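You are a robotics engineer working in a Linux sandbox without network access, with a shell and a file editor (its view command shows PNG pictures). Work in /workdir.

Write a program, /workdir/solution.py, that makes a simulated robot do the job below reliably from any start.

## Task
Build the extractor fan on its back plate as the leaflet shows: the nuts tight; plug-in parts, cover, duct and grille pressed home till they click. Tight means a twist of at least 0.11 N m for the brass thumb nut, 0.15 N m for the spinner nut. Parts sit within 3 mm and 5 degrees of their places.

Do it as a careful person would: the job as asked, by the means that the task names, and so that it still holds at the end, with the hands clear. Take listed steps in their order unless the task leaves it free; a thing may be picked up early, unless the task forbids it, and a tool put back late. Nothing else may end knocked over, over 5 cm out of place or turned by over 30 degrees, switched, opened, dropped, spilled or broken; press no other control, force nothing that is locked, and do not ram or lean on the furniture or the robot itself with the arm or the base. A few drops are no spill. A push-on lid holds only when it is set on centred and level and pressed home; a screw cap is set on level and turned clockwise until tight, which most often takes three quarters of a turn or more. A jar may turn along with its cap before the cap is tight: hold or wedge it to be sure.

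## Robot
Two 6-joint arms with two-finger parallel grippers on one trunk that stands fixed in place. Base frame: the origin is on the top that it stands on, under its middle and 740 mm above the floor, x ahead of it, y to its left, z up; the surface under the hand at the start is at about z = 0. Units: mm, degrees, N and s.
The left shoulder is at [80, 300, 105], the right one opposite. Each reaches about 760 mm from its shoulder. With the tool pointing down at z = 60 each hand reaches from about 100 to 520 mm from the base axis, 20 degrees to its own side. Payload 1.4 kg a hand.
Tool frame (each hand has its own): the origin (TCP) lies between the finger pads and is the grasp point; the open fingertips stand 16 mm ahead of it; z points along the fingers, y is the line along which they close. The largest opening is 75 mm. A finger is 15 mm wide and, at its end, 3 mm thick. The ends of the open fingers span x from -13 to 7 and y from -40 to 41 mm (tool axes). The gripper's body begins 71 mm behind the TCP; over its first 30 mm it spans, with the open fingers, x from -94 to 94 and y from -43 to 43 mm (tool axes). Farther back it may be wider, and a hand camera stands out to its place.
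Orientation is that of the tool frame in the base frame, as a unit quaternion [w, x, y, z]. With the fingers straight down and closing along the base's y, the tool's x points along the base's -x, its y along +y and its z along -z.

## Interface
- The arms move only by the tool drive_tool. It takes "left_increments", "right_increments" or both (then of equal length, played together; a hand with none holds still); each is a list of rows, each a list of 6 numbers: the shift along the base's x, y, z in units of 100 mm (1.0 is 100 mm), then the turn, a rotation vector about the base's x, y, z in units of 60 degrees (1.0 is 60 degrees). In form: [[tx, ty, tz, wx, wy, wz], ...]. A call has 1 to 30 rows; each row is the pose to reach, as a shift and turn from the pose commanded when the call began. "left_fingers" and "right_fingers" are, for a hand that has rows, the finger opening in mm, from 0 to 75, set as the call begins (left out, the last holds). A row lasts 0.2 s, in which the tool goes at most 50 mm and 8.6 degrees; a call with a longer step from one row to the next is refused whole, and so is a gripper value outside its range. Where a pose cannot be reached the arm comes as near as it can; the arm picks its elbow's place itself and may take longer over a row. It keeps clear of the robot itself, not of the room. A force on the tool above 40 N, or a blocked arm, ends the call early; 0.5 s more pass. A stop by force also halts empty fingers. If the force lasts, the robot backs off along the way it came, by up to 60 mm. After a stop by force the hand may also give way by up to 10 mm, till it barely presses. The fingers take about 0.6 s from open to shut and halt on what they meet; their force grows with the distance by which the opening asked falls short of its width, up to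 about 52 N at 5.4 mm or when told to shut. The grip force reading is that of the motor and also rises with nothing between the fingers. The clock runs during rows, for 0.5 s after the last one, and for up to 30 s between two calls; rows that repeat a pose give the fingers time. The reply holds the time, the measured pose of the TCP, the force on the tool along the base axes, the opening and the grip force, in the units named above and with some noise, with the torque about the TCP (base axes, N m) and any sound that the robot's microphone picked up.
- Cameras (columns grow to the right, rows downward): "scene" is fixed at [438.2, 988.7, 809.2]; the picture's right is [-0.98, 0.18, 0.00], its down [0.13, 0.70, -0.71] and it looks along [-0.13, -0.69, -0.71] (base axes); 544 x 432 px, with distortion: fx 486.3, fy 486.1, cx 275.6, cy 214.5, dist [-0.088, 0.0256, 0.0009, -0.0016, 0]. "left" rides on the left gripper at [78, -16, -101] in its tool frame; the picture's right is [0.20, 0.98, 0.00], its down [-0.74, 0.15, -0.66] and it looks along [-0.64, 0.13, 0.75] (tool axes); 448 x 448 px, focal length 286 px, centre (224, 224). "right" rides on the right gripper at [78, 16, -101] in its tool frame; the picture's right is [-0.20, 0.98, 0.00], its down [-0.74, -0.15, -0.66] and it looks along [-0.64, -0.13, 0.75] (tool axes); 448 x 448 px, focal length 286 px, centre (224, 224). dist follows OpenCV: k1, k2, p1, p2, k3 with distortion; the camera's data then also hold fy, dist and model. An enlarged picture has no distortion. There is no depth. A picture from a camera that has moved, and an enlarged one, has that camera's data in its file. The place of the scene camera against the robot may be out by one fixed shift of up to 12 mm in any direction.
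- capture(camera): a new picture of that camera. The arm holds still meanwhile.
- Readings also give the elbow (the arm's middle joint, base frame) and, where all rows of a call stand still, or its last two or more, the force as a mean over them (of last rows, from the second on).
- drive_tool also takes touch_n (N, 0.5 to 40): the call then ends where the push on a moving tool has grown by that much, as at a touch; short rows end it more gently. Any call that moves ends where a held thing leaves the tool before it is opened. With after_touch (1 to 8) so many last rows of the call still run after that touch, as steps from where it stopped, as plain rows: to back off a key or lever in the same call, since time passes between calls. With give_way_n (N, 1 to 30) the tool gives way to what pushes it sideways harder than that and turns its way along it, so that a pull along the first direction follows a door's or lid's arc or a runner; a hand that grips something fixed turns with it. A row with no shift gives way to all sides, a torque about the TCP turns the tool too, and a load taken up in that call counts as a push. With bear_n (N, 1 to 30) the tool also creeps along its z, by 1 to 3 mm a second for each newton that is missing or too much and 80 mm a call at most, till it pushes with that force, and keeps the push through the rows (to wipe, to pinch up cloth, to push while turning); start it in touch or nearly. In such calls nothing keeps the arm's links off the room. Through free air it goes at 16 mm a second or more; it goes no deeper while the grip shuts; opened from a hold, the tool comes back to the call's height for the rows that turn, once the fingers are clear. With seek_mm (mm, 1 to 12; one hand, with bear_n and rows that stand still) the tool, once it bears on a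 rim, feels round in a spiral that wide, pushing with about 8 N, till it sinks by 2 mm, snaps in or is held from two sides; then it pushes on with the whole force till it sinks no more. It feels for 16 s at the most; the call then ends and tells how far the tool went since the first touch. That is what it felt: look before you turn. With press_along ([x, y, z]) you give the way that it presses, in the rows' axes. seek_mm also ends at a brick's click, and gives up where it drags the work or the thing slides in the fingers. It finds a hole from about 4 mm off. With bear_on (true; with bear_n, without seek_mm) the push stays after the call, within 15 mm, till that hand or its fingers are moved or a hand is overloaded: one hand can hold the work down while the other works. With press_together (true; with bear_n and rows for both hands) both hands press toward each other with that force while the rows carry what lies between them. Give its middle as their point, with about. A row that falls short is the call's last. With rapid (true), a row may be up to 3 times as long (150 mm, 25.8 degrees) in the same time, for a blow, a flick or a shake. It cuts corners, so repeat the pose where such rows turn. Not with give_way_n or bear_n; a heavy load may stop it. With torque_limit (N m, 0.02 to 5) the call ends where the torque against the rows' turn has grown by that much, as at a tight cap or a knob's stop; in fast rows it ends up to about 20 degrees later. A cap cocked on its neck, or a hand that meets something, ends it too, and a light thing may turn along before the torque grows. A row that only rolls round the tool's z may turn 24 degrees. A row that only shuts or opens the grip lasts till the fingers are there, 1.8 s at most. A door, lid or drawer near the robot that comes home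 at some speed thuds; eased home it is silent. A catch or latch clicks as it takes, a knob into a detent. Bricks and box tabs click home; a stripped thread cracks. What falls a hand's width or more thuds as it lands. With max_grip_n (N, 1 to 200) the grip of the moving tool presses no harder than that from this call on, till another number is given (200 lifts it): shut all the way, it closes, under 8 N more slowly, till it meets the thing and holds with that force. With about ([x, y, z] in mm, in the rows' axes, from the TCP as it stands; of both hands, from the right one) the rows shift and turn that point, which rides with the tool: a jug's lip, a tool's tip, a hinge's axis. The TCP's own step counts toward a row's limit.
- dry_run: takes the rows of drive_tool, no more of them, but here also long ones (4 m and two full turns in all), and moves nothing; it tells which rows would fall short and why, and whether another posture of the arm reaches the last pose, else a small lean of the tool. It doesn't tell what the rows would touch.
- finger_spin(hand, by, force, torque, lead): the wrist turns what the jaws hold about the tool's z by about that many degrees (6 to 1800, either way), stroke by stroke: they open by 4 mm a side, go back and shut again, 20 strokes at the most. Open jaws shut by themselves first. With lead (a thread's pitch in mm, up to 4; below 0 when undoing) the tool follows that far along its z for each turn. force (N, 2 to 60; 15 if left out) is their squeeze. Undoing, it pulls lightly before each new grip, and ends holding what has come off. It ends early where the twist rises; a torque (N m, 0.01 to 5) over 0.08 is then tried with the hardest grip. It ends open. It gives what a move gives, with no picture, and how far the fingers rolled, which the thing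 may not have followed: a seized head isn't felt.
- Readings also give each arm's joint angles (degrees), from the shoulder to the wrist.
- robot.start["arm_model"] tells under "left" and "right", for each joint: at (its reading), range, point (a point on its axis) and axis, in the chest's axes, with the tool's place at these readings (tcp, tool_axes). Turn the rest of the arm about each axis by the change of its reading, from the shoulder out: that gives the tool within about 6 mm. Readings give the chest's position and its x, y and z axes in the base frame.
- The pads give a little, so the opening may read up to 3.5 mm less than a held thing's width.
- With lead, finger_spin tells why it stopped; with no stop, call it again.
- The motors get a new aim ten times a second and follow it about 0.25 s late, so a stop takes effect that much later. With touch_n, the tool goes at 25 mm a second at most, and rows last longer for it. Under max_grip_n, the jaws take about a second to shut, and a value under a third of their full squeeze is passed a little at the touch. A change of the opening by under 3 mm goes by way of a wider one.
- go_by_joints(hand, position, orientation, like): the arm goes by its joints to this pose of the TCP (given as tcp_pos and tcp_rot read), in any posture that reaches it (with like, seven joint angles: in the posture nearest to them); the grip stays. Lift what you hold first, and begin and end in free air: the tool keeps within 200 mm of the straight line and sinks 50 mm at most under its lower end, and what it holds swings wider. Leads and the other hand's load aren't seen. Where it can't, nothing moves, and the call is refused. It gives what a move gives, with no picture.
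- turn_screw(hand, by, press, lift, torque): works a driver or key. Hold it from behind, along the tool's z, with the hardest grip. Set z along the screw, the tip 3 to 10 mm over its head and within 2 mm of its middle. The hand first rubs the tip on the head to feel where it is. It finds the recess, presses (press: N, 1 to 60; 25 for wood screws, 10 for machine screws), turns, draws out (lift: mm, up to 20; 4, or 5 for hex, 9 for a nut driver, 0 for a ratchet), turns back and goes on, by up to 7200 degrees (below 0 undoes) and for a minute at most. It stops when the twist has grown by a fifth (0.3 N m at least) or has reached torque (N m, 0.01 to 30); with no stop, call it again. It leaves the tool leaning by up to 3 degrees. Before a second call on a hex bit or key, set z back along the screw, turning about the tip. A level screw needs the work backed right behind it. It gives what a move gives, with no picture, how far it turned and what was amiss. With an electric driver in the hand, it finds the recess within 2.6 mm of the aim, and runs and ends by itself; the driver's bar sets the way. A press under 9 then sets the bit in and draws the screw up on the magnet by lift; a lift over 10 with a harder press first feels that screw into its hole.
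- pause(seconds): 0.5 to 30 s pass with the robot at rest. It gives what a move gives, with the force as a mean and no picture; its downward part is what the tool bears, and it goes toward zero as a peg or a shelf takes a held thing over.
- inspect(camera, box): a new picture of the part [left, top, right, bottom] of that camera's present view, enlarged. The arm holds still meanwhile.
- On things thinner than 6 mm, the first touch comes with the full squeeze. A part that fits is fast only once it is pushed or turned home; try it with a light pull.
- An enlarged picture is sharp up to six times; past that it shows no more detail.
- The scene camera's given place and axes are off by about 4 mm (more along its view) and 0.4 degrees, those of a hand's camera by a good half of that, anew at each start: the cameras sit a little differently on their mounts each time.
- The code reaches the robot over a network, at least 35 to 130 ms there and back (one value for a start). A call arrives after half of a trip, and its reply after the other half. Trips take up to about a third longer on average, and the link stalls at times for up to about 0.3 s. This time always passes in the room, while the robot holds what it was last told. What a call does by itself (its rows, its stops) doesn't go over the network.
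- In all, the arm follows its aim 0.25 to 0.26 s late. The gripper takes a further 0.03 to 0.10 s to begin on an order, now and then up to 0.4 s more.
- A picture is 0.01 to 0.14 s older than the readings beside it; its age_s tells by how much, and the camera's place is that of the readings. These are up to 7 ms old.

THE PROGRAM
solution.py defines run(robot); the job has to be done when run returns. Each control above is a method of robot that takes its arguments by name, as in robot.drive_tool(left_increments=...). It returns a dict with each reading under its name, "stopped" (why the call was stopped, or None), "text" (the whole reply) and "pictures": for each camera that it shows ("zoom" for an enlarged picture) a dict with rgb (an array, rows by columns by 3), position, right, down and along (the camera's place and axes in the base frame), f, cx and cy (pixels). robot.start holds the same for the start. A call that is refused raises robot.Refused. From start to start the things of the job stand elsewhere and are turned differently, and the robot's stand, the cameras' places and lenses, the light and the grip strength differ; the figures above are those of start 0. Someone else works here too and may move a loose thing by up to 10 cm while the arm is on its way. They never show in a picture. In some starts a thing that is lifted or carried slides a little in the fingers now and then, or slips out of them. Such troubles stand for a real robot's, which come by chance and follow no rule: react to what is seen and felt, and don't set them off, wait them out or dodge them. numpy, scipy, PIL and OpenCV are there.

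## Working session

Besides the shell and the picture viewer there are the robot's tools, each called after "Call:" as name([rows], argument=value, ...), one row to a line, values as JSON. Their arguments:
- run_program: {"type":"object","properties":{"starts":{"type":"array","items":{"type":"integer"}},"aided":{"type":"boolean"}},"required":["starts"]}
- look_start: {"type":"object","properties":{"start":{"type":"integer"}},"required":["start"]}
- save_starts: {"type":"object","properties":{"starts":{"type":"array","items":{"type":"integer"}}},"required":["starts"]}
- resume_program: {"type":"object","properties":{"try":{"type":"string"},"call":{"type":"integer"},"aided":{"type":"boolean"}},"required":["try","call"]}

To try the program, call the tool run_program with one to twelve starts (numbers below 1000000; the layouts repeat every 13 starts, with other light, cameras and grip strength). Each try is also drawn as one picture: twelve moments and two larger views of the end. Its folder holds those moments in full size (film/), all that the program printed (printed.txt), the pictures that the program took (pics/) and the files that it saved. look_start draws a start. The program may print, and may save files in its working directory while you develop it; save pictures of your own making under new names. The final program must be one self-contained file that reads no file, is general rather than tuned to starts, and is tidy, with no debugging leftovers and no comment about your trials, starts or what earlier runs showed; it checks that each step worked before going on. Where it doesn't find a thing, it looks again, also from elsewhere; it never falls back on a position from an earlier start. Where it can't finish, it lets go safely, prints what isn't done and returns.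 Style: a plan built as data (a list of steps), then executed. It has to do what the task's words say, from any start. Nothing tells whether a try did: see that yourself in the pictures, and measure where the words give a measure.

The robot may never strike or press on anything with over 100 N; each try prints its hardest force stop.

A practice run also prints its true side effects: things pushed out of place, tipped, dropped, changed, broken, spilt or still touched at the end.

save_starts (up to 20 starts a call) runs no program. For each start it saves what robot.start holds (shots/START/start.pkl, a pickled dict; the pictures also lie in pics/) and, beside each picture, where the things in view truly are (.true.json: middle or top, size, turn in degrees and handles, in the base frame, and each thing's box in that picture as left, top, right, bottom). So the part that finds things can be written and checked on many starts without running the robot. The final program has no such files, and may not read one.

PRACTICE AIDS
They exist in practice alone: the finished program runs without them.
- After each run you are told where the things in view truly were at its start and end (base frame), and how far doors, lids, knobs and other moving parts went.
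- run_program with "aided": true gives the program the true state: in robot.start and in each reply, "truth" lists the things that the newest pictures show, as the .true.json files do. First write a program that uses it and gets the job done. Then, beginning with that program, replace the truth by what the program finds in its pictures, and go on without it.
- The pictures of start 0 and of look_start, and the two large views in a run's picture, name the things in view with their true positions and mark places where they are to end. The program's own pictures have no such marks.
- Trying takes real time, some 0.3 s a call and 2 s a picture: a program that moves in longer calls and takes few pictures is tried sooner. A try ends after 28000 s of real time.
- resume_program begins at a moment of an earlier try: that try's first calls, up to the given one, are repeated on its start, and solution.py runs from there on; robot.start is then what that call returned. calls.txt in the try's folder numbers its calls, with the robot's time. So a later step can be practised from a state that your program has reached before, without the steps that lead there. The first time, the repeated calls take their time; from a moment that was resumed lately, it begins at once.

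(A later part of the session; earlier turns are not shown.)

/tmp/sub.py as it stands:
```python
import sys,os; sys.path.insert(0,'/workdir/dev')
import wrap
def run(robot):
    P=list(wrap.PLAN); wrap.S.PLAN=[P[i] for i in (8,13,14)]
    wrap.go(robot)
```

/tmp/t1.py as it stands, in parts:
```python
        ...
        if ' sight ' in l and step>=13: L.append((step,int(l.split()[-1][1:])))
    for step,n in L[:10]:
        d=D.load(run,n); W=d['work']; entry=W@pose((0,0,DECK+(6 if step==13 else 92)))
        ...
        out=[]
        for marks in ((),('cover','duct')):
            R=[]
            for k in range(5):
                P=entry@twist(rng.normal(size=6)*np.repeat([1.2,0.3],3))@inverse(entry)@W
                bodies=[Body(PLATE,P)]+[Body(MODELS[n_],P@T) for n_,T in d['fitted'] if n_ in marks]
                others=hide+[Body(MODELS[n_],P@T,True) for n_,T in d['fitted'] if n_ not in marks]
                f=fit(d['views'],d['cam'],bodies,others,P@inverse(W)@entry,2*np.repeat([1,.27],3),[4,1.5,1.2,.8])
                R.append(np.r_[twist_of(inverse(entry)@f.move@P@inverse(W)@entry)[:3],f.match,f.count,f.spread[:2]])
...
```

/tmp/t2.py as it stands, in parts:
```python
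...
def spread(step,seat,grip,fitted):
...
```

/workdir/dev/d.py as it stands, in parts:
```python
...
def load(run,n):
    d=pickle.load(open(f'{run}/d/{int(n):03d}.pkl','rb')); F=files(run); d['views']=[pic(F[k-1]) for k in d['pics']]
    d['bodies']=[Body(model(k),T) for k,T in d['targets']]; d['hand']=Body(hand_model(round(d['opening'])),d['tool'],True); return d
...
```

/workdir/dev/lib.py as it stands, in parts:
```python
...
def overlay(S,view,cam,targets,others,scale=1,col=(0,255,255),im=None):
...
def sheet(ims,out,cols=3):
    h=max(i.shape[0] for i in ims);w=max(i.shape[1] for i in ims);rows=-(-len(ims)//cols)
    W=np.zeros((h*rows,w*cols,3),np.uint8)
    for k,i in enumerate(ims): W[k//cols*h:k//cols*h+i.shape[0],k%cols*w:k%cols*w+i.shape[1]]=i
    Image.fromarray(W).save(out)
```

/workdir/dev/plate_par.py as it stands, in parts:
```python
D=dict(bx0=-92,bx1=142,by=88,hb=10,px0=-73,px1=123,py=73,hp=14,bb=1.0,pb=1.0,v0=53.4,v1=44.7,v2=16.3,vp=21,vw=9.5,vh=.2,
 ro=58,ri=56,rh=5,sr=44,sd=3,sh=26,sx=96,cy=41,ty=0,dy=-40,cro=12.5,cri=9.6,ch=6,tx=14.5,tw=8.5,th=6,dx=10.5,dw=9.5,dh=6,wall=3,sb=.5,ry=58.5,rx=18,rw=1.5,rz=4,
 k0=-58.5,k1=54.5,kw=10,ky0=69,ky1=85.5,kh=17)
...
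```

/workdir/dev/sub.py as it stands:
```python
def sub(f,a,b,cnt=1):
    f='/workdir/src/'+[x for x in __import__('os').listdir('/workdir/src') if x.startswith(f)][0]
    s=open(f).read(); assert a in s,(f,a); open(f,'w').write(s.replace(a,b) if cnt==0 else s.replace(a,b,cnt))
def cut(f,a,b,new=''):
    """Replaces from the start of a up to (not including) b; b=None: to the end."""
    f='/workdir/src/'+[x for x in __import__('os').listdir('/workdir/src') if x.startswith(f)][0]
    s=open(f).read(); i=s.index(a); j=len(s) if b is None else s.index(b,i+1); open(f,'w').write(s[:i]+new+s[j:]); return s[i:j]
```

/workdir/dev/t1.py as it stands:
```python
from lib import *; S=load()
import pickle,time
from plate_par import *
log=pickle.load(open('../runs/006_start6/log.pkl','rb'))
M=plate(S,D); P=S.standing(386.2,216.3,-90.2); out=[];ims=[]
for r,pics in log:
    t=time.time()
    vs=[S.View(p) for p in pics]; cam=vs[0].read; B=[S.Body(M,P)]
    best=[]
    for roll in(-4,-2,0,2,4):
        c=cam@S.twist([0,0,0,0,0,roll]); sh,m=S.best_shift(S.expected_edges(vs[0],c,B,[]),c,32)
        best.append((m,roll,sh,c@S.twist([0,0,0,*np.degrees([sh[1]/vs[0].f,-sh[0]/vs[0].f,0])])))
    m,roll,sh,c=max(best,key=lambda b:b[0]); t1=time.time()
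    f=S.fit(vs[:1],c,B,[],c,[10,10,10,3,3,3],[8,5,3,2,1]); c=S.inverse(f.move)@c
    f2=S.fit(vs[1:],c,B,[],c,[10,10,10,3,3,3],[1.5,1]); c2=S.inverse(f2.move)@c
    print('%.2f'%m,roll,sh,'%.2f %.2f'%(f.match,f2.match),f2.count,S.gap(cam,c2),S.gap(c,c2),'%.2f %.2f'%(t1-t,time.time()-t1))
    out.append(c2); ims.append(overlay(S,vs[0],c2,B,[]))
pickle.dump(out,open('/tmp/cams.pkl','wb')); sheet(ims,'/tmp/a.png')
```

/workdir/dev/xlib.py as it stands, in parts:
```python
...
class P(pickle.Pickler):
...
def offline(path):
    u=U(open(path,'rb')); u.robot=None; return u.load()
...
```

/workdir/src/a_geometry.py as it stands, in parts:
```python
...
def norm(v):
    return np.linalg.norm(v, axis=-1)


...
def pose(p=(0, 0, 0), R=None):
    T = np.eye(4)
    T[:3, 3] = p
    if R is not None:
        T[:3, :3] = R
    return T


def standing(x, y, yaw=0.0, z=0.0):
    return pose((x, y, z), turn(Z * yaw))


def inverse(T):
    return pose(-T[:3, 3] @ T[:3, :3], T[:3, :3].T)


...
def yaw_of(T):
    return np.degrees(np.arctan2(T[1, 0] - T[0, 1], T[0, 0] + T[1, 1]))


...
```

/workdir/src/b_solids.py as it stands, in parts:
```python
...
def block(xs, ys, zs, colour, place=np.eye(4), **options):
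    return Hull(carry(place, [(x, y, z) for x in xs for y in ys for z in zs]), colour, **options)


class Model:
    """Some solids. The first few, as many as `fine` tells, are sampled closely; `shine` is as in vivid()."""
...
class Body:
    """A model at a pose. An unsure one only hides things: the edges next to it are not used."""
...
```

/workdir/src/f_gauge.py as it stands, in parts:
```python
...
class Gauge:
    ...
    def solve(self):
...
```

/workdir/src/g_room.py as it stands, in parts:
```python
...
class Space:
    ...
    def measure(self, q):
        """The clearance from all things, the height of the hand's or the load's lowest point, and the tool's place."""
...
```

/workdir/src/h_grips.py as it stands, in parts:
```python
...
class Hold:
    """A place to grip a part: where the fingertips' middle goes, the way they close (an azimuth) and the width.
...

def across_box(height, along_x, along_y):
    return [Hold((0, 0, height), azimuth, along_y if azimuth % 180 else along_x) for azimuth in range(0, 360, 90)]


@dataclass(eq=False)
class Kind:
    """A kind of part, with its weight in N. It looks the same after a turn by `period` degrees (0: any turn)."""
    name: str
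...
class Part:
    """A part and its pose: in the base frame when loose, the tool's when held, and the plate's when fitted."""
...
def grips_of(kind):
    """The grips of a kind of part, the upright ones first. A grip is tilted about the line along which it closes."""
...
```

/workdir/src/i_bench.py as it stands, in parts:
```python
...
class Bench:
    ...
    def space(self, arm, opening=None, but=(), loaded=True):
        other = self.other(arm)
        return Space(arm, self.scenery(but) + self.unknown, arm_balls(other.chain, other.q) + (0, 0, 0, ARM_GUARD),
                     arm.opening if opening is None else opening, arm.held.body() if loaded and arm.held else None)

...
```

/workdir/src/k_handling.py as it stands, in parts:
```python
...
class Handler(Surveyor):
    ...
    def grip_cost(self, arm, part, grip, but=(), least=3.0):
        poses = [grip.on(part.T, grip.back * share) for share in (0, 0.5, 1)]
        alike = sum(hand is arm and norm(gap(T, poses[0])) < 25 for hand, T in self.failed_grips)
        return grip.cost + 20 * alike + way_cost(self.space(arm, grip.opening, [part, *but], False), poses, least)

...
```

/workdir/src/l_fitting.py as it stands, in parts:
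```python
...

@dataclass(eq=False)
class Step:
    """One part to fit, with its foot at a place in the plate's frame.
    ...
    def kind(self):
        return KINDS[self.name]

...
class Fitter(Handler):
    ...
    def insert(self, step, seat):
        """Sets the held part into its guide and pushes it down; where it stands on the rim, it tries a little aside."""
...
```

```bash
cd /workdir; sed -i "s/for marks in ((),('cover','duct')):/for marks,uns in ((('cover','duct'),True),(('cover','duct'),False)):/; s/P@T,True) for n_/P@T,uns) for n_/; s/for step,n in L\[:10\]:/for step,n in [x for x in L if x[0]==14][:5]:/; s/2\*np.repeat(\[1,.27\],3)/np.repeat([2,.3],3)/; s/np.repeat(\[1.2,0.3\],3)/np.repeat([1.2,0.2],3)/" /tmp/t1.py; python /tmp/t1.py; cat > /tmp/t3.py <<'E'
import sys; sys.path.insert(0,'dev')
from xlib import *
import d as D
ims=[]
for s,n in ((32,138),(34,96)):
    d=D.load(f'/workdir/runs/040_start{s}',n); P=d['work']
    bodies=[Body(PLATE,P)]+[Body(MODELS[n_],P@T) for n_,T in d['fitted'] if n_ in ('cover','duct')]
    others=[d['hand'],Body(MODELS[d['held'][0]],d['tool']@d['held'][1],True)]+[Body(MODELS[n_],P@T) for n_,T in d['fitted'] if n_ not in ('cover','duct')]
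    ims.append(lib.overlay(S,d['views'][1],d['cam'],bodies,others,2))
lib.sheet(ims,'/tmp/d.png',2)
E
python /tmp/t3.py
```

```text
30 | 14 | 110 | mean [ 0.4  1.1 -2.3] sd [0.3 0.2 0. ] m 0.61 n 325 | mean [-0.2  2.5 -2.2] sd [0.7 1.2 0. ] m 0.57 n 338
30 | 14 | 111 | mean [-0.   1.5 -0.1] sd [0.2 2.1 0.1] m 0.39 n 310 | mean [ 0.1  0.1 -0.2] sd [0.1 0.6 0.1] m 0.34 n 332
30 | 14 | 112 | mean [-1.6  2.9 -0.6] sd [0.4 2.4 0.2] m 0.53 n 267 | mean [-1.4  1.4 -0.6] sd [0.4 2.1 0.2] m 0.49 n 279
30 | 14 | 115 | mean [-0.4  0.6 -1.5] sd [0. 0. 0.] m 0.64 n 314 | mean [-0.4  0.6 -1.5] sd [0.1 0.  0.1] m 0.65 n 326
30 | 14 | 116 | mean [ 0.3  1.8 -1.4] sd [0.6 2.2 0. ] m 0.52 n 323 | mean [ 0.2  1.1 -1.5] sd [0.7 2.1 0.3] m 0.46 n 327
31 | 14 | 155 | mean [-0.3  0.  -0.2] sd [0.3 0.4 0. ] m 0.76 n 272 | mean [-0.4 -0.  -0.2] sd [0.  0.1 0. ] m 0.77 n 277
31 | 14 | 156 | mean [-0.4 -0.2 -0.1] sd [0.3 0.1 0. ] m 0.77 n 266 | mean [-0.5 -0.3 -0.1] sd [0. 0. 0.] m 0.78 n 267
31 | 14 | 157 | mean [-0.3 -0.1 -0. ] sd [0.4 0.2 0.1] m 0.78 n 274 | mean [-0.8 -0.1 -0.1] sd [0. 0. 0.] m 0.80 n 281
31 | 14 | 158 | mean [-0.5 -0.1 -0.1] sd [0.3 0.1 0.1] m 0.82 n 321 | mean [-0.4 -0.1 -0.1] sd [0.4 0.3 0.1] m 0.79 n 341
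32 | 14 | 138 | mean [-0.  -1.8 -0.9] sd [0.2 0.2 0.1] m 0.68 n 269 | mean [-0.2 -1.9 -0.8] sd [0.2 0.1 0. ] m 0.71 n 262
32 | 14 | 139 | mean [-0.1 -1.  -0.6] sd [0.2 1.9 0.1] m 0.68 n 255 | mean [-0.  -1.8 -0.7] sd [0.1 0.3 0.1] m 0.70 n 253
32 | 14 | 140 | mean [-0.3 -1.5 -0.7] sd [0.2 0.5 0.1] m 0.72 n 235 | mean [-0.4 -1.6 -0.7] sd [0.2 0.5 0.1] m 0.73 n 233
32 | 14 | 141 | mean [-0.5  1.  -0.5] sd [0.2 0.2 0. ] m 0.74 n 263 | mean [-0.4  1.  -0.5] sd [0.3 0.2 0.1] m 0.70 n 272
34 | 14 | 96 | mean [ 0.   0.2 -0.1] sd [0.3 0.2 0.1] m 0.73 n 228 | mean [0.1 0.1 0. ] sd [0.3 0.1 0.1] m 0.73 n 229
34 | 14 | 97 | mean [0.1 0.1 0. ] sd [0.2 0.3 0.1] m 0.74 n 198 | mean [ 0.1  0.2 -0. ] sd [0.2 0.2 0.1] m 0.74 n 201
34 | 14 | 98 | mean [-0.   0.1 -0.1] sd [0.3 0.3 0.2] m 0.69 n 201 | mean [-0.8 -0.1 -0.1] sd [1.5 0.4 0.1] m 0.65 n 207
34 | 14 | 99 | mean [-0.5 -0.  -0. ] sd [0.4 0.2 0.2] m 0.67 n 203 | mean [-0.2 -0.  -0. ] sd [0.1 0.3 0.1] m 0.63 n 207
37 | 14 | 101 | mean [-0.5  1.  -2.8] sd [0.2 0.2 0. ] m 0.74 n 291 | mean [-0.6  1.3 -2.8] sd [0.2 0.3 0. ] m 0.73 n 298
37 | 14 | 102 | mean [-0.4  0.9 -2.9] sd [0.2 0.1 0. ] m 0.75 n 294 | mean [-0.6  1.  -3. ] sd [0.1 0.1 0. ] m 0.77 n 294
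37 | 14 | 103 | mean [-0.6  1.  -3. ] sd [0.2 0.1 0. ] m 0.75 n 289 | mean [-0.7  1.2 -3.1] sd [0.1 0.2 0. ] m 0.74 n 291
37 | 14 | 104 | mean [-0.9  2.1 -3.5] sd [0.2 0.3 0.1] m 0.73 n 245 | mean [-0.5  1.7 -2.7] sd [0.7 1.2 1.6] m 0.66 n 243
37 | 14 | 105 | mean [-0.7  0.1 -0.8] sd [0.6 0.3 0.9] m 0.74 n 120 | mean [-0.2 -0.  -0.3] sd [0.5 0.2 0.7] m 0.70 n 124
```

View /tmp/d.png

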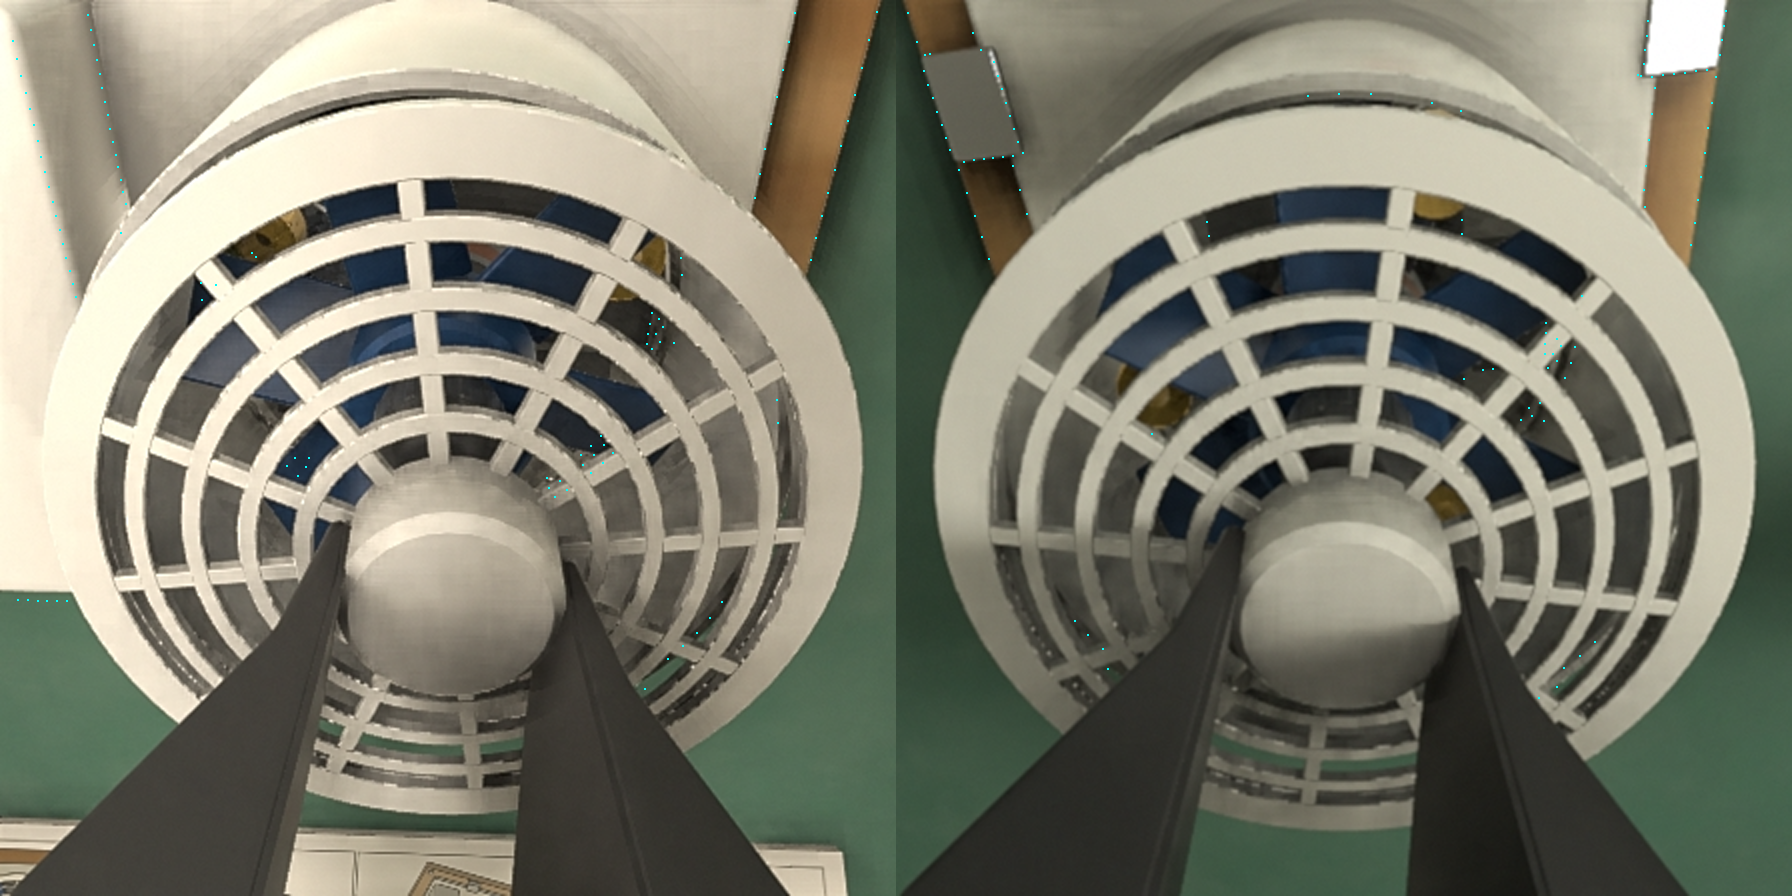

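```bash
cd /workdir; cat > /tmp/t4.py <<'E'
import sys; sys.path.insert(0,'dev')
from xlib import *
import d as D
ims=[]
def fh(d,T,prior,spans,start=np.zeros(6),others=None):
    P=d['work']; others=[Body(PLATE,P)]+[Body(MODELS[n_],P@t) for n_,t in d['fitted']] if others is None else others
    r=fit(d['views'][-1:],d['cam'],[Body(MODELS['cover'],d['tool']@T)],[d['hand']]+others,d['tool']@pose(T[:3,3]),prior,spans,start)
    return inverse(d['tool'])@r.move@d['tool']@T,r
for s,first,ns in ((31,68,(70,71,73,75,76,78,79,81,83,85)),(35,62,(63,64,66,68,70,72,73,74)),(31,125,(126,127,128,129)),(33,65,(66,67,69,71))):
    run=f'/workdir/runs/040_start{s}'
    d=D.load(run,first); T0=d['held'][1]
    T,r=fh(d,T0,[3,1.5,2,.7,1.5,1.5],[2.5,1.5,1,.6],others=[]); print(s,first,'refit',r.match.round(2),gap(T0,T).round(1),'sd',r.spread.round(2))
    ims.append(lib.overlay(S,d['views'][-1],d['cam'],[Body(MODELS['cover'],d['tool']@T)],[d['hand']],2))
    for n in ns:
        d=D.load(run,n)
        a=fh(d,T,[.01]*6,[.8]); b=fh(d,T,[.2,.2,.2,.2,.5,.2],[1.5,1,.6]); c=fh(d,T,[1,.5,3,.5,5,.5],[3,1.5,1,.6])
        print('  ',n,'still %.2f'%a[1].match,'small %.2f'%b[1].match,gap(T,b[0]).round(1),'big %.2f'%c[1].match,gap(T,c[0]).round(1),c[1].spread.round(1))
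lib.sheet(ims[:2],'/tmp/d.png',2)
E
python /tmp/t4.py
```

```text
31 68 refit 0.78 [-1.7 -0.2 -1.5  0.3 -2.2 -0. ] sd [0.1  0.23 0.14 0.34 0.14 0.12]
   70 still 0.67 small 0.67 [-0.   0.  -0.  -0.  -0.  -0.1] big 0.70 [ 1.2 -0.1 -0.5 -0.1 -0.5  0.1] [0.1 0.2 0.2 0.3 0.2 0.1]
   71 still 0.72 small 0.73 [ 0.   0.  -0.   0.  -0.  -0.1] big 0.81 [ 0.5 -0.1 -0.4  0.  -0.1 -0.1] [0.4 0.2 0.2 0.3 0.3 0.2]
   73 still 0.51 small 0.58 [ 0.1 -0.3 -0.  -0.3 -0.2 -0.5] big 0.70 [ 2.1 -0.4 -1.6 -0.3  0.1 -0.2] [0.2 0.2 0.2 0.3 0.2 0.1]
   75 still 0.63 small 0.64 [ 0.   0.1  0.   0.  -0.1 -0.1] big 0.67 [ 0.5  0.1  0.1  0.1 -0.8  0.1] [0.7 0.3 0.8 0.4 0.6 0.3]
   76 still 0.65 small 0.74 [-0.   0.  -0.   0.  -0.5 -0.2] big 0.61 [ 0.9 -0.5 -1.5 -0.3  0.6 -0.7] [0.4 0.2 0.2 0.3 0.3 0.1]
   78 still 0.54 small 0.64 [-0.   0.  -0.   0.  -0.6 -0.2] big 0.66 [ 0.   0.1  0.1  0.1 -0.8 -0.2] [0.7 0.3 0.8 0.4 0.6 0.3]
   79 still 0.58 small 0.61 [ 0.   0.1  0.   0.  -0.3 -0.2] big 0.81 [ 1.5  0.  -0.2  0.2 -1.3  0.2] [0.3 0.3 0.8 0.4 0.8 0.3]
   81 still 0.57 small 0.60 [ 0.   0.1  0.   0.  -0.3 -0.2] big 0.67 [ 0.5  0.1  0.2  0.2 -1.  -0. ] [0.7 0.3 0.8 0.4 0.6 0.3]
   83 still 0.62 small 0.64 [ 0.   0.1  0.   0.  -0.3 -0.2] big 0.65 [ 0.1  0.1  0.2  0.2 -0.5 -0.2] [0.7 0.3 0.8 0.4 0.5 0.2]
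   85 still 0.50 small 0.50 [ 0.   0.1  0.   0.  -0.3 -0.2] big 0.67 [ 1.4 -0.4 -1.3 -0.2  0.2 -0.5] [0.1 0.2 0.2 0.4 0.2 0.1]
35 62 refit 0.84 [-0.  0.  0. -0. -0.  0.] sd [0.09 0.18 0.14 0.28 0.14 0.09]
   63 still 0.69 small 0.67 [-0.1  0.1 -0.  -0.   0.2 -0.1] big 0.66 [-0.2  0.3  0.  -0.2  0.2 -0.2] [0.2 0.2 0.2 0.3 0.2 0.1]
   64 still 0.71 small 0.70 [ 0.   0.  -0.1 -0.1 -0.1 -0.2] big 0.79 [ 2.3 -0.1 -1.2 -0.1 -0.9  0.1] [0.1 0.2 0.2 0.3 0.2 0.1]
   66 still 0.50 small 0.66 [ 0.1 -0.1 -0.1 -0.2 -0.1 -0.4] big 0.73 [ 2.4 -0.3 -1.6 -0.2 -0.4 -0. ] [0.2 0.2 0.2 0.3 0.2 0.1]
   68 still 0.67 small 0.67 [ 0.   0.1 -0.1 -0.  -0.2 -0.1] big 0.68 [ 2.   0.  -1.6 -0.1 -0.   0.2] [0.3 0.2 0.4 0.3 0.4 0.1]
   70 still 0.24 small 0.68 [-0.  -0.1 -0.2 -0.2 -0.6 -0.3] big 0.71 [ 1.5 -0.2 -1.2 -0.2 -0.8 -0.1] [0.4 0.2 0.2 0.3 0.3 0.1]
   72 still 0.44 small 0.70 [-0.   0.  -0.1 -0.  -0.7 -0.1] big 0.72 [ 2.3 -0.1 -2.2  0.  -0.2  0.3] [0.2 0.2 0.3 0.3 0.3 0.1]
   73 still 0.36 small 0.70 [-0.  -0.  -0.2 -0.1 -0.6 -0.2] big 0.77 [ 2.  -0.2 -1.5 -0.1 -1.   0.1] [0.2 0.2 0.3 0.3 0.3 0.1]
   74 still 0.43 small 0.72 [-0.1  0.  -0.1 -0.  -0.7 -0.1] big 0.77 [ 2.1 -0.1 -2.2  0.1 -0.1  0.3] [0.1 0.2 0.3 0.3 0.3 0.1]
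31 125 refit 0.65 [-0.   0.   0.  -0.1 -0.   0. ] sd [0.17 0.33 0.17 0.54 0.24 0.19]
   126 still 0.74 small 0.76 [-0.   0.   0.   0.   0.1 -0.1] big 0.84 [ 1.7 -0.2 -0.6  0.1 -0.5  0.2] [0.1 0.2 0.2 0.4 0.2 0.1]
   127 still 0.53 small 0.53 [ 0. -0.  0.  0. -0. -0.] big 0.70 [ 2.3 -0.6 -2.  -0.4  0.5 -0.3] [0.3 0.2 0.2 0.3 0.2 0.1]
   128 still 0.67 small 0.67 [ 0. -0.  0. -0. -0. -0.] big 0.68 [ 0.3  0.   0.1  0.1 -0.5  0.2] [0.8 0.3 0.8 0.4 0.7 0.3]
   129 still 0.51 small 0.51 [ 0.  0.  0.  0. -0. -0.] big 0.72 [ 2.2 -0.6 -1.8 -0.3  0.4 -0.2] [0.2 0.2 0.2 0.3 0.2 0.1]
33 65 refit 0.8 [-0.  0.  0. -0. -0.  0.] sd [0.1  0.22 0.14 0.34 0.14 0.11]
   66 still 0.61 small 0.63 [-0.1  0.1 -0.1  0.  -0.1 -0.1] big 0.64 [-0.5  0.2 -0.2 -0.1 -0.3 -0.1] [0.2 0.2 0.2 0.4 0.3 0.1]
   67 still 0.69 small 0.68 [ 0.   0.1 -0.1  0.  -0.1 -0.2] big 0.76 [ 0.9  0.1 -0.5 -0.  -0.3 -0.1] [0.3 0.2 0.2 0.3 0.3 0.1]
   69 still 0.53 small 0.70 [ 0.1 -0.  -0.1 -0.1  0.  -0.3] big 0.77 [ 2.1 -0.2 -1.3 -0.1 -0.4 -0.1] [0.2 0.2 0.2 0.3 0.3 0.1]
   71 still 0.63 small 0.69 [ 0.1  0.  -0.  -0.1 -0.1 -0.3] big 0.68 [ 2.4 -0.1 -2.2  0.   0.6  0.1] [0.2 0.2 0.3 0.3 0.3 0.1]
```

View /tmp/d.png

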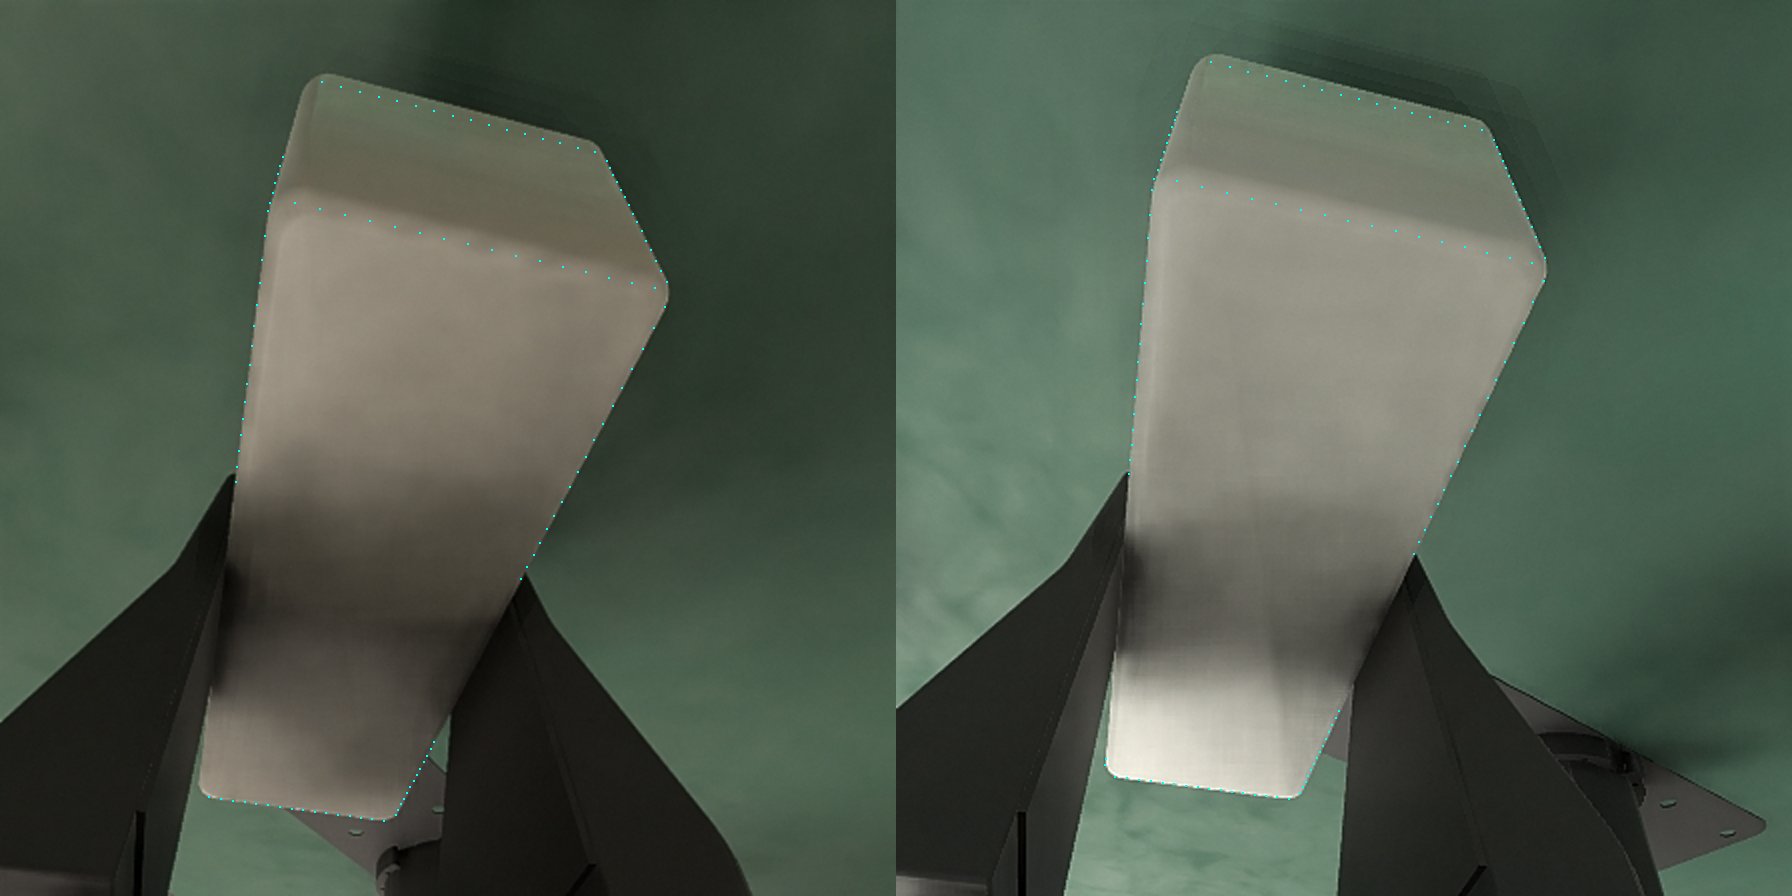

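```bash
cd /workdir; cat > /tmp/t4.py <<'E'
import sys; sys.path.insert(0,'dev')
from xlib import *
import d as D
def fh(M,d,T,prior,spans,start=np.zeros(6),others=None):
    P=d['work']; others=[Body(PLATE,P)]+[Body(MODELS[n_],P@t) for n_,t in d['fitted']] if others is None else others
    r=fit(d['views'][-1:],d['cam'],[Body(M,d['tool']@T)],[d['hand']]+others,d['tool']@pose(T[:3,3]),prior,spans,start)
    return inverse(d['tool'])@r.move@d['tool']@T,r
sets=[(s,first,[D.load(f'/workdir/runs/040_start{s}',n) for n in (first,*ns)]) for s,first,ns in ((31,68,(70,71,73)),(35,62,(63,64,66)),(31,125,(126,127,129)),(33,65,(66,67,69)),(34,62,(63,64)),(37,67,(68,69)),(32,108,(109,110)))]
for bev,low,shine in ((2.3,None,.6),(2.3,None,.3),(1.5,None,.6),(1.5,None,.3),(2.3,.3,.6),(2.3,.3,.3),(1.5,.3,.3),(1,.3,.3),(3,.3,.3)):
    M=Model([block((-22,22),(-63,63),(0,42),WHITE,bevel=bev)] if low is None else [block((-22,22),(-63,63),(0,2),WHITE,bevel=low),block((-22,22),(-63,63),(2,42),WHITE,bevel=bev)],shine=shine)
    A=[];B=[]
    for s,first,ds in sets:
        T0=ds[0]['held'][1]; T=T0
        for k in range(2): T,r=fh(M,ds[0],T,[3,1.5,2,.7,1.5,1.5],[4,2.5,1.5,1,.6],others=[])
        A.append(np.r_[r.match,gap(T0,T)])
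        for d in ds[1:]:
            a=fh(M,d,T,[.01]*6,[.8]); c=fh(M,d,T,[1,.5,3,.5,5,.5],[3,1.5,1,.6]); B.append(np.r_[a[1].match,c[1].match,gap(T,c[0])])
    A=np.array(A);B=np.array(B); print(bev,low,shine,'pick',A.mean(0).round(2),'| plate',B.mean(0).round(2),B[:,2:].std(0).round(1))
E
python /tmp/t4.py
```

```text
2.3 None 0.6 pick [ 0.81 -0.25 -0.06 -0.22  0.08 -0.31 -0.01] | plate [ 0.71  0.81  1.21 -0.14 -0.82 -0.13 -0.13 -0.09] [0.9 0.2 0.6 0.1 0.5 0.2]
2.3 None 0.3 pick [ 0.8   0.25 -0.15 -0.42  0.15 -0.51  0.05] | plate [ 0.69  0.8   1.02 -0.13 -0.77 -0.13 -0.05 -0.11] [1.  0.3 0.7 0.2 0.5 0.2]
1.5 None 0.6 pick [ 0.81 -0.32 -0.08  0.33  0.06 -0.53  0.08] | plate [ 0.72  0.77  0.83 -0.05 -0.51 -0.05 -0.16 -0.06] [0.9 0.2 0.6 0.1 0.3 0.1]
1.5 None 0.3 pick [ 0.81  0.04 -0.1   0.2   0.04 -0.65  0.13] | plate [ 0.68  0.76  0.81 -0.12 -0.65 -0.07 -0.04 -0.12] [0.9 0.2 0.7 0.1 0.5 0.1]
2.3 0.3 0.6 pick [ 0.8   0.19 -0.15 -0.41  0.17 -0.45  0.04] | plate [ 0.72  0.8   0.75 -0.09 -0.64 -0.14  0.06 -0.15] [0.7 0.2 0.6 0.2 0.5 0.2]
2.3 0.3 0.3 pick [ 0.78  0.98 -0.33 -0.74  0.33 -0.73  0.11] | plate [ 0.69  0.79  0.4  -0.11 -0.63 -0.14  0.02 -0.12] [1.  0.2 0.6 0.2 0.6 0.2]
1.5 0.3 0.3 pick [ 0.79  0.06 -0.15  0.19  0.13 -0.63  0.11] | plate [ 0.67  0.76  0.94 -0.11 -0.7  -0.1  -0.13 -0.08] [1.  0.2 0.7 0.2 0.4 0.1]
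1 0.3 0.3 pick [ 0.77  0.05  0.01  0.55 -0.16 -0.82  0.22] | plate [ 0.66  0.74  0.63 -0.16 -0.6   0.01  0.05 -0.17] [0.9 0.2 0.7 0.2 0.5 0.2]
3 0.3 0.3 pick [ 0.8   1.23 -0.3  -1.27  0.29 -0.68  0.09] | plate [ 0.7   0.81  0.5  -0.09 -0.56 -0.12  0.14 -0.17] [0.8 0.2 0.7 0.2 0.4 0.2]
```

```bash
cd /workdir; cat runs/*/log.txt runs/*/printed.txt 2>/dev/null | grep -o "heard[^]'\"]*" | sort | uniq -c | sort -rn | head -20; for s in 26 27 28 29 30 31 32 33 34 35 36 37; do echo -n "$s: "; grep -E "STEP|heard|stopped" runs/040_start$s/log.txt | sed -E "s/.*STEP ([0-9]+).*/S\1/; s/.*heard: ([^']*)'.*/\1/" | tr '\n' ' '; echo; done
```

```text
     63 heard: snap
      8 heard: pop
      6 heard: snap, pop
      4 heard: thud, thud
      2 heard: thud
      1 heard: snap, snap
      1 heard: snap stopped in row 2 (left hand): it sank and bears again, or is held from two sides; the commanded pose is now the measured one
26: S0 S1 S2 S3 S4 S5 S6 thud, thud S6 
27: S0 S1 S2 S3 S4 S5 S5 S5 S5 S5 
28: S0 S1 S2 thud thud, thud S2 
29: S0 S1 S2 S3 S4 S5 S6 thud, thud S6 
30: S0 S1 S2 S3 S4 S5 S6 S7 S7 S7 snap S8 snap S9 snap S10 snap S11 S12 S13 S13 snap S14 S14 S14 S14 S14 
31: S0 S1 S2 S3 S4 S5 S6 S7 snap S8 snap S9 S9 snap S10 pop S10 S10 snap S11 S12 S13 snap S14 snap 
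32: S0 S1 S2 S3 S4 S5 S6 S7 snap pop snap pop S7 snap S8 snap S9 S9 snap S10 snap S11 S12 S13 snap S14 snap 
33: S0 S1 S2 S3 S4 S5 S6 S7 snap S8 snap S9 snap S10 snap S11 S12 S13 S13 S13 thud, thud S13 
34: S0 S1 S2 S3 S4 S5 S6 S7 snap S8 S8 S8 S8 S8 S9 snap S10 snap S11 S12 S13 S13 snap S14 snap 
35: S0 S1 S2 S3 S4 S5 S6 S7 snap S8 snap S9 snap S10 thud S10 S10 S10 
36: S0 S1 S2 S2 
37: S0 S1 S2 S3 S4 S5 S6 S7 S7 snap S8 snap S9 snap S10 snap S11 S11 S12 S13 snap S14 snap 
```

```bash
cd /workdir; grep -v "    look" runs/040_start34/log.txt | awk '/STEP 8/{p=1} /STEP 9/{p=0} p' | cut -c1-200 | head -12;  grep SURVEY runs/040_start34/log.txt;  grep -v "    look" runs/040_start33/log.txt | awk '/STEP 13/{p=1} p' | cut -c1-200 | grep -v "reply" | head -32; grep -v "    look" runs/040_start30/log.txt | awk '/STEP 7/{p=1} /STEP 8/{p=0} p' | cut -c1-200 | grep -v reply | head -24
```

```text
 1188 STEP 8 timer
 1195 TROUBLE Trouble('no hand can grip the timer') ['install', 'fetch', 'bring_near']
 1195 PRINT timer: no hand can grip the timer
 1195 STEP 8 timer
 1203 TROUBLE Trouble('no hand can grip the timer') ['install', 'fetch', 'bring_near']
 1203 PRINT timer: no hand can grip the timer
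 1203 STEP 8 timer
 1211 TROUBLE Trouble('no hand can grip the timer') ['install', 'fetch', 'bring_near']
 1211 PRINT timer: no hand can grip the timer
 1211 STEP 8 timer
 1221 TROUBLE Trouble('no hand can grip the timer') ['install', 'fetch', 'bring_near']
 1221 PRINT timer: no hand can grip the timer
  204 SURVEY 12 looks 11 sightings; plate [381.3 220.3] -89.8 leaflet (array([713.3, 175.5]), np.float64(-93.1)) capa(242,-172|0.64) cove(450,-289|0.95) damp(529,121|0.68) duct(461,450|0.84) gril(178,482|0.87) grom(214,164|0.90) grom(154,194|0.86) grom(317,399|0.80) impe(365,-19|0.82) moto(385,-159|0.70) spin(249,246|0.93) thum(480,-61|0.82) thum(298,-148|0.75) thum(549,194|0.71) time(647,-126|0.84)
 1756 STEP 13 duct
 1762   pick left duct [665. 219.] tilt -38 skew 0
 1766    loose duct m 0.84 109 moved [ 3.6 -0.3  0.7  0.2 -0.2  3. ] d089
 1766 TROUBLE Trouble('the duct needs another grip') ['install', 'fetch', 'bring_near', 'pick', 'reach_for']
 1766 PRINT duct: the duct needs another grip
 1769 STEP 13 duct
 1774   pick left duct [668. 219.] tilt -44 skew 0
 1778    loose duct m 0.75 111 moved [-0.1  0.4  0.8  0.2 -0.1  1.4] d090
 1794     trim 13 pulses, off [ 0.1 -0.3  2.   0.   0.3  0.3]
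 1801    WATCH m 0.14 best 0.26 moved [0. 0. 0. 0. 0. 0.] d091
 1811 TROUBLE Trouble('the fingers have no good hold on the duct') ['install', 'fetch', 'bring_near', 'pick']
 1811 PRINT duct: the fingers have no good hold on the duct
 1814 STEP 13 duct
 1825   pick left duct [655. 216.] tilt -38 skew 0
 1829    loose duct m 0.89 153 moved [ 1.8 -0.4  0.5  0.1 -0.2  0.8] d092
 1837     trim 4 pulses, off [-0.2  0.1  2.7 -0.1  0.1 -0.1]
 1843    held w 3.2 m 0.91 off [ 5.5  1.3 -3.7 -0.8 -0.2  1.9] d093
 1843   put_down left duct
 1860     trim 3 pulses, off [ 1.8  2.7  6.1  0.8 -0.6  4. ]
 1869    put at [102. 560.]
 1869   pick left duct [102. 560.] tilt -24 skew 0
 1872    loose duct m 0.07 157 moved [-3.9 -1.8 -2.5  0.   0.  -1.9] d094
 1872 TROUBLE Trouble('the duct is not where it was') ['install', 'fetch', 'pick', 'reach_for']
 1872 PRINT duct: the duct is not where it was
 1872 STEP 13 duct
 1877    loose duct m 0.05 202 moved [ 0.5 11.9  1.3  0.   0.  -1. ] d095
 2110 TROUBLE Stuck('no duct is to be seen') ['install', 'fetch', 'find']
 2110 PRINT Stopped: no duct is to be seen. Not done: duct, grille.
 2122 END cpu 249 732 calls 229 pics 252 MB
 1144 STEP 7 damp sensor
 1148   pick right cover [ 452. -135.] tilt -8 skew 0
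 1152    loose cover m 0.11 184 moved [ 7.2 -9.7  6.4  0.   0.  79.8] d047
 1152     notice pic 102 + - cover(452,-135|0.01)
 1152 TROUBLE Trouble('the cover is not where it was') ['install', 'fetch', 'bring_near', 'bring_near', 'pick', 'reach_for']
 1152 PRINT damp sensor: the cover is not where it was
 1152 STEP 7 damp sensor
 1157   pick right damp sensor [ 634. -143.] tilt -38 skew 0
 1162    loose damp sensor m 0.97 73 moved [ 1.1 -0.6  0.  -0.1  0.1 93.7] d048
 1162 TROUBLE Trouble('the damp sensor needs another grip') ['install', 'fetch', 'bring_near', 'pick', 'reach_for']
 1162 PRINT damp sensor: the damp sensor needs another grip
 1162 STEP 7 damp sensor
 1168   pick right damp sensor [ 635. -143.] tilt -38 skew 0
 1173    loose damp sensor m 0.96 73 moved [-0.4 -0.1 -0.4  0.   0.   0.4] d049
 1190     trim 14 pulses, off [-2.5 -0.9  0.7 -0.7  0.5 -1.3]
 1197    held w 19.0 m 0.96 off [-5.4  0.7 -1.7 -1.5 -1.2 -0.8] d050
 1197   put_down right damp sensor
 1212     trim 4 pulses, off [ -8.2 -10.7   7.8  -2.3   0.7   0.1]
 1221    put at [132. -73.]
 1227   pick left damp sensor [132. -73.] tilt 0 skew 0
 1236    loose damp sensor m 0.95 63 moved [-2.6 -0.8 -3.5  0.   0.1 -0.4] d051
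 1241     trim 3 pulses, off [ 0.3 -0.1  1.6 -0.4  0.2 -0.1]
 1247    held w 18.8 m 0.97 off [-0.1  0.1  0.8  0.   0.6  0.1] d052
 1256    sight m 0.90 742 jump [-1.6  0.  -2.6] held 1.00 rel [ 0.   2.2 20.6] lean [ 0.4 -0.1] yaw 0.2 d053
```

```bash
cd /workdir; cat > /tmp/t5.py <<'E'
import sys; sys.path.insert(0,'dev')
from xlib import *
b=offline('runs/040_start34/skip08.state')
p=[p for p in b.loose if p.kind.name=='timer'][0]; print(p.T[:2,3],yaw_of(p.T), [a.q for a in b.arms])
for arm in b.arms:
    for g in grips_of(p.kind):
        q=arm.chain.solve(g.on(p.T),3); q2=arm.chain.solve(g.on(p.T,g.back),3)
        if q is not None: print(arm.name,g.tilt,g.width,q.round(0),q2 is not None,g.fits,np.round(b.space(arm,g.opening,[p],False).measure(q)[0],1),b.grip_cost(arm,p,g))
import glob
print()
for k in range(13):
    th=json.load(open(f'/workdir/shots/{k}/pics/000_scene.true.json'))['things']
    far=[(t['name'],t['centre'][:2],int(min(norm(np.array(t['centre'][:2])-(60,s*300)) for s in (1,-1)))) for t in th if 'leaflet' not in t['name']]
    print(k,len(far),[f for f in far if f[2]>520 or f[2]<110])
E
python /tmp/t5.py; python dev/d.py 040_start33 90 91 93
```

```text
[ 647.35 -126.36] 62.84634152575127 [array([-10.11, -12.38, 104.68,  80.56,  89.91,  -0.4 ]), array([-10.01, -12.33, 104.91,  80.05,  90.11,  -0.4 ])]
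left -62 28 [38. 68. 39.  8. 98.  6.] True True -21.8 inf
right -56 28 [ 25.  61.  47.  35. 131.  33.] True True -6.5 inf
right -56 16 [  7.  65.  39.  42.  47. -42.] True True -6.5 inf
right -62 28 [ 26.  57.  58.  21. 135.  30.] True True -21.8 inf
right -62 16 [  6.  60.  53.  27.  42. -38.] True True -21.8 inf

0 15 [('motor grommet', [610.0, 436.0], 566), ('brass thumb nut', [526.0, 67.0], 521), ('fan duct', [641.0, 231.0], 585)]
1 14 [('brass thumb nut', [140.0, 279.0], 82), ('wiring cover', [651.0, -29.0], 650)]
2 14 [('motor grommet', [684.0, 339.0], 625), ('fan duct', [602.0, 219.0], 548)]
3 14 [('brass thumb nut', [590.0, -5.0], 606), ('fan duct', [639.0, 209.0], 586)]
4 15 [('damp sensor', [633.0, -142.0], 594)]
5 15 [('wiring cover', [653.0, -79.0], 632)]
6 15 [('impeller', [510.0, 14.0], 533)]
7 15 [('fan duct', [665.0, 217.0], 610)]
8 14 []
9 15 [('fan duct', [712.0, 193.0], 660)]
10 15 [('motor grommet', [644.0, 101.0], 616), ('brass thumb nut', [616.0, 53.0], 608), ('brass thumb nut', [512.0, 4.0], 540), ('fan duct', [684.0, 253.0], 625)]
11 15 [('motor grommet', [137.0, 248.0], 92)]
12 14 [('fan duct', [718.0, 274.0], 658), ('fan grille', [606.0, 440.0], 563)]
```

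View /tmp/d.png

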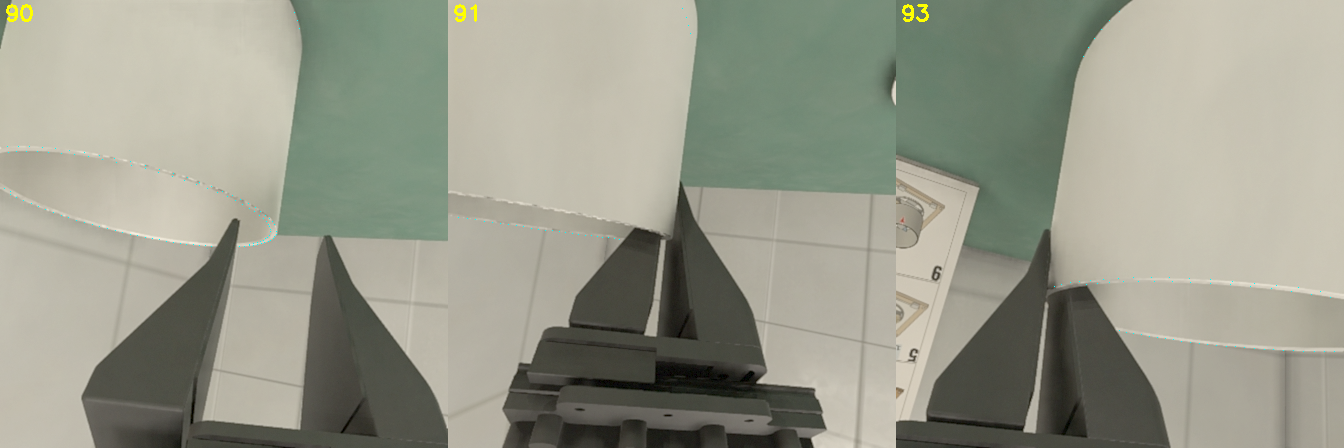

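```bash
cd /workdir; python - <<'E'
import sys; sys.path.insert(0,'dev')
from sub import *
cut('h_','def across_box','@dataclass(eq=False)\nclass Kind','''def across_box(height, along_x, along_y):
    """Holds on opposite faces of a box; those that come askew are for where the arm cannot reach otherwise."""
    return [Hold((0, 0, height + 5 * bool(skew)), azimuth, along_y if azimuth % 180 else along_x, abs(skew), skew)
            for azimuth in range(0, 360, 90) for skew in (0, -15, 15, -30, 30) if azimuth % 180 or abs(skew) < 30]


''')
E
cat > /tmp/t6.py <<'E'
import sys; sys.path.insert(0,'dev')
from xlib import *
b=offline('runs/040_start34/skip08.state'); b.loose=[]; b.fitted=[]; b.plate=None; b.leaflet=None
arm=b.left
for kind in KINDS.values():
    out=[]
    for yaw in (np.arange(0,kind.period,15) if kind.period==180 else [0]):
        best=None
        for r in range(720,500,-10):
            p=Part(kind,standing(60+r,300,yaw))
            g=next((g for g in grips_of(kind) if arm.chain.solve(g.on(p.T),3) is not None and g.fits and b.grip_cost(arm,p,g)<np.inf),None)
            if g: best=(r,g.tilt); break
        out.append(best)
    print(kind.name,out)
E
python /tmp/t6.py
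```

```text
grommet [(660, -44)]
motor [(680, -50)]
thumb nut [(680, -50)]
damp sensor [(680, -50), (680, -50), (680, -50), (680, -50), (680, -50), (680, -50), (680, -50), (680, -50), (680, -50), (680, -50), (680, -50), (680, -50)]
timer [(680, -50), (680, -50), (680, -50), (680, -50), (680, -50), (680, -50), (680, -50), (680, -50), (680, -50), (680, -50), (680, -50), (680, -50)]
capacitor [(680, -50)]
cover [(580, -56), (630, -56), (680, -56), (720, -56), (720, -56), (720, -50), (720, -50), (720, -50), (720, -56), (720, -56), (680, -56), (630, -56)]
impeller [(680, -50)]
spinner nut [(660, -44)]
duct [(680, -50)]
grille [(680, -50)]
```

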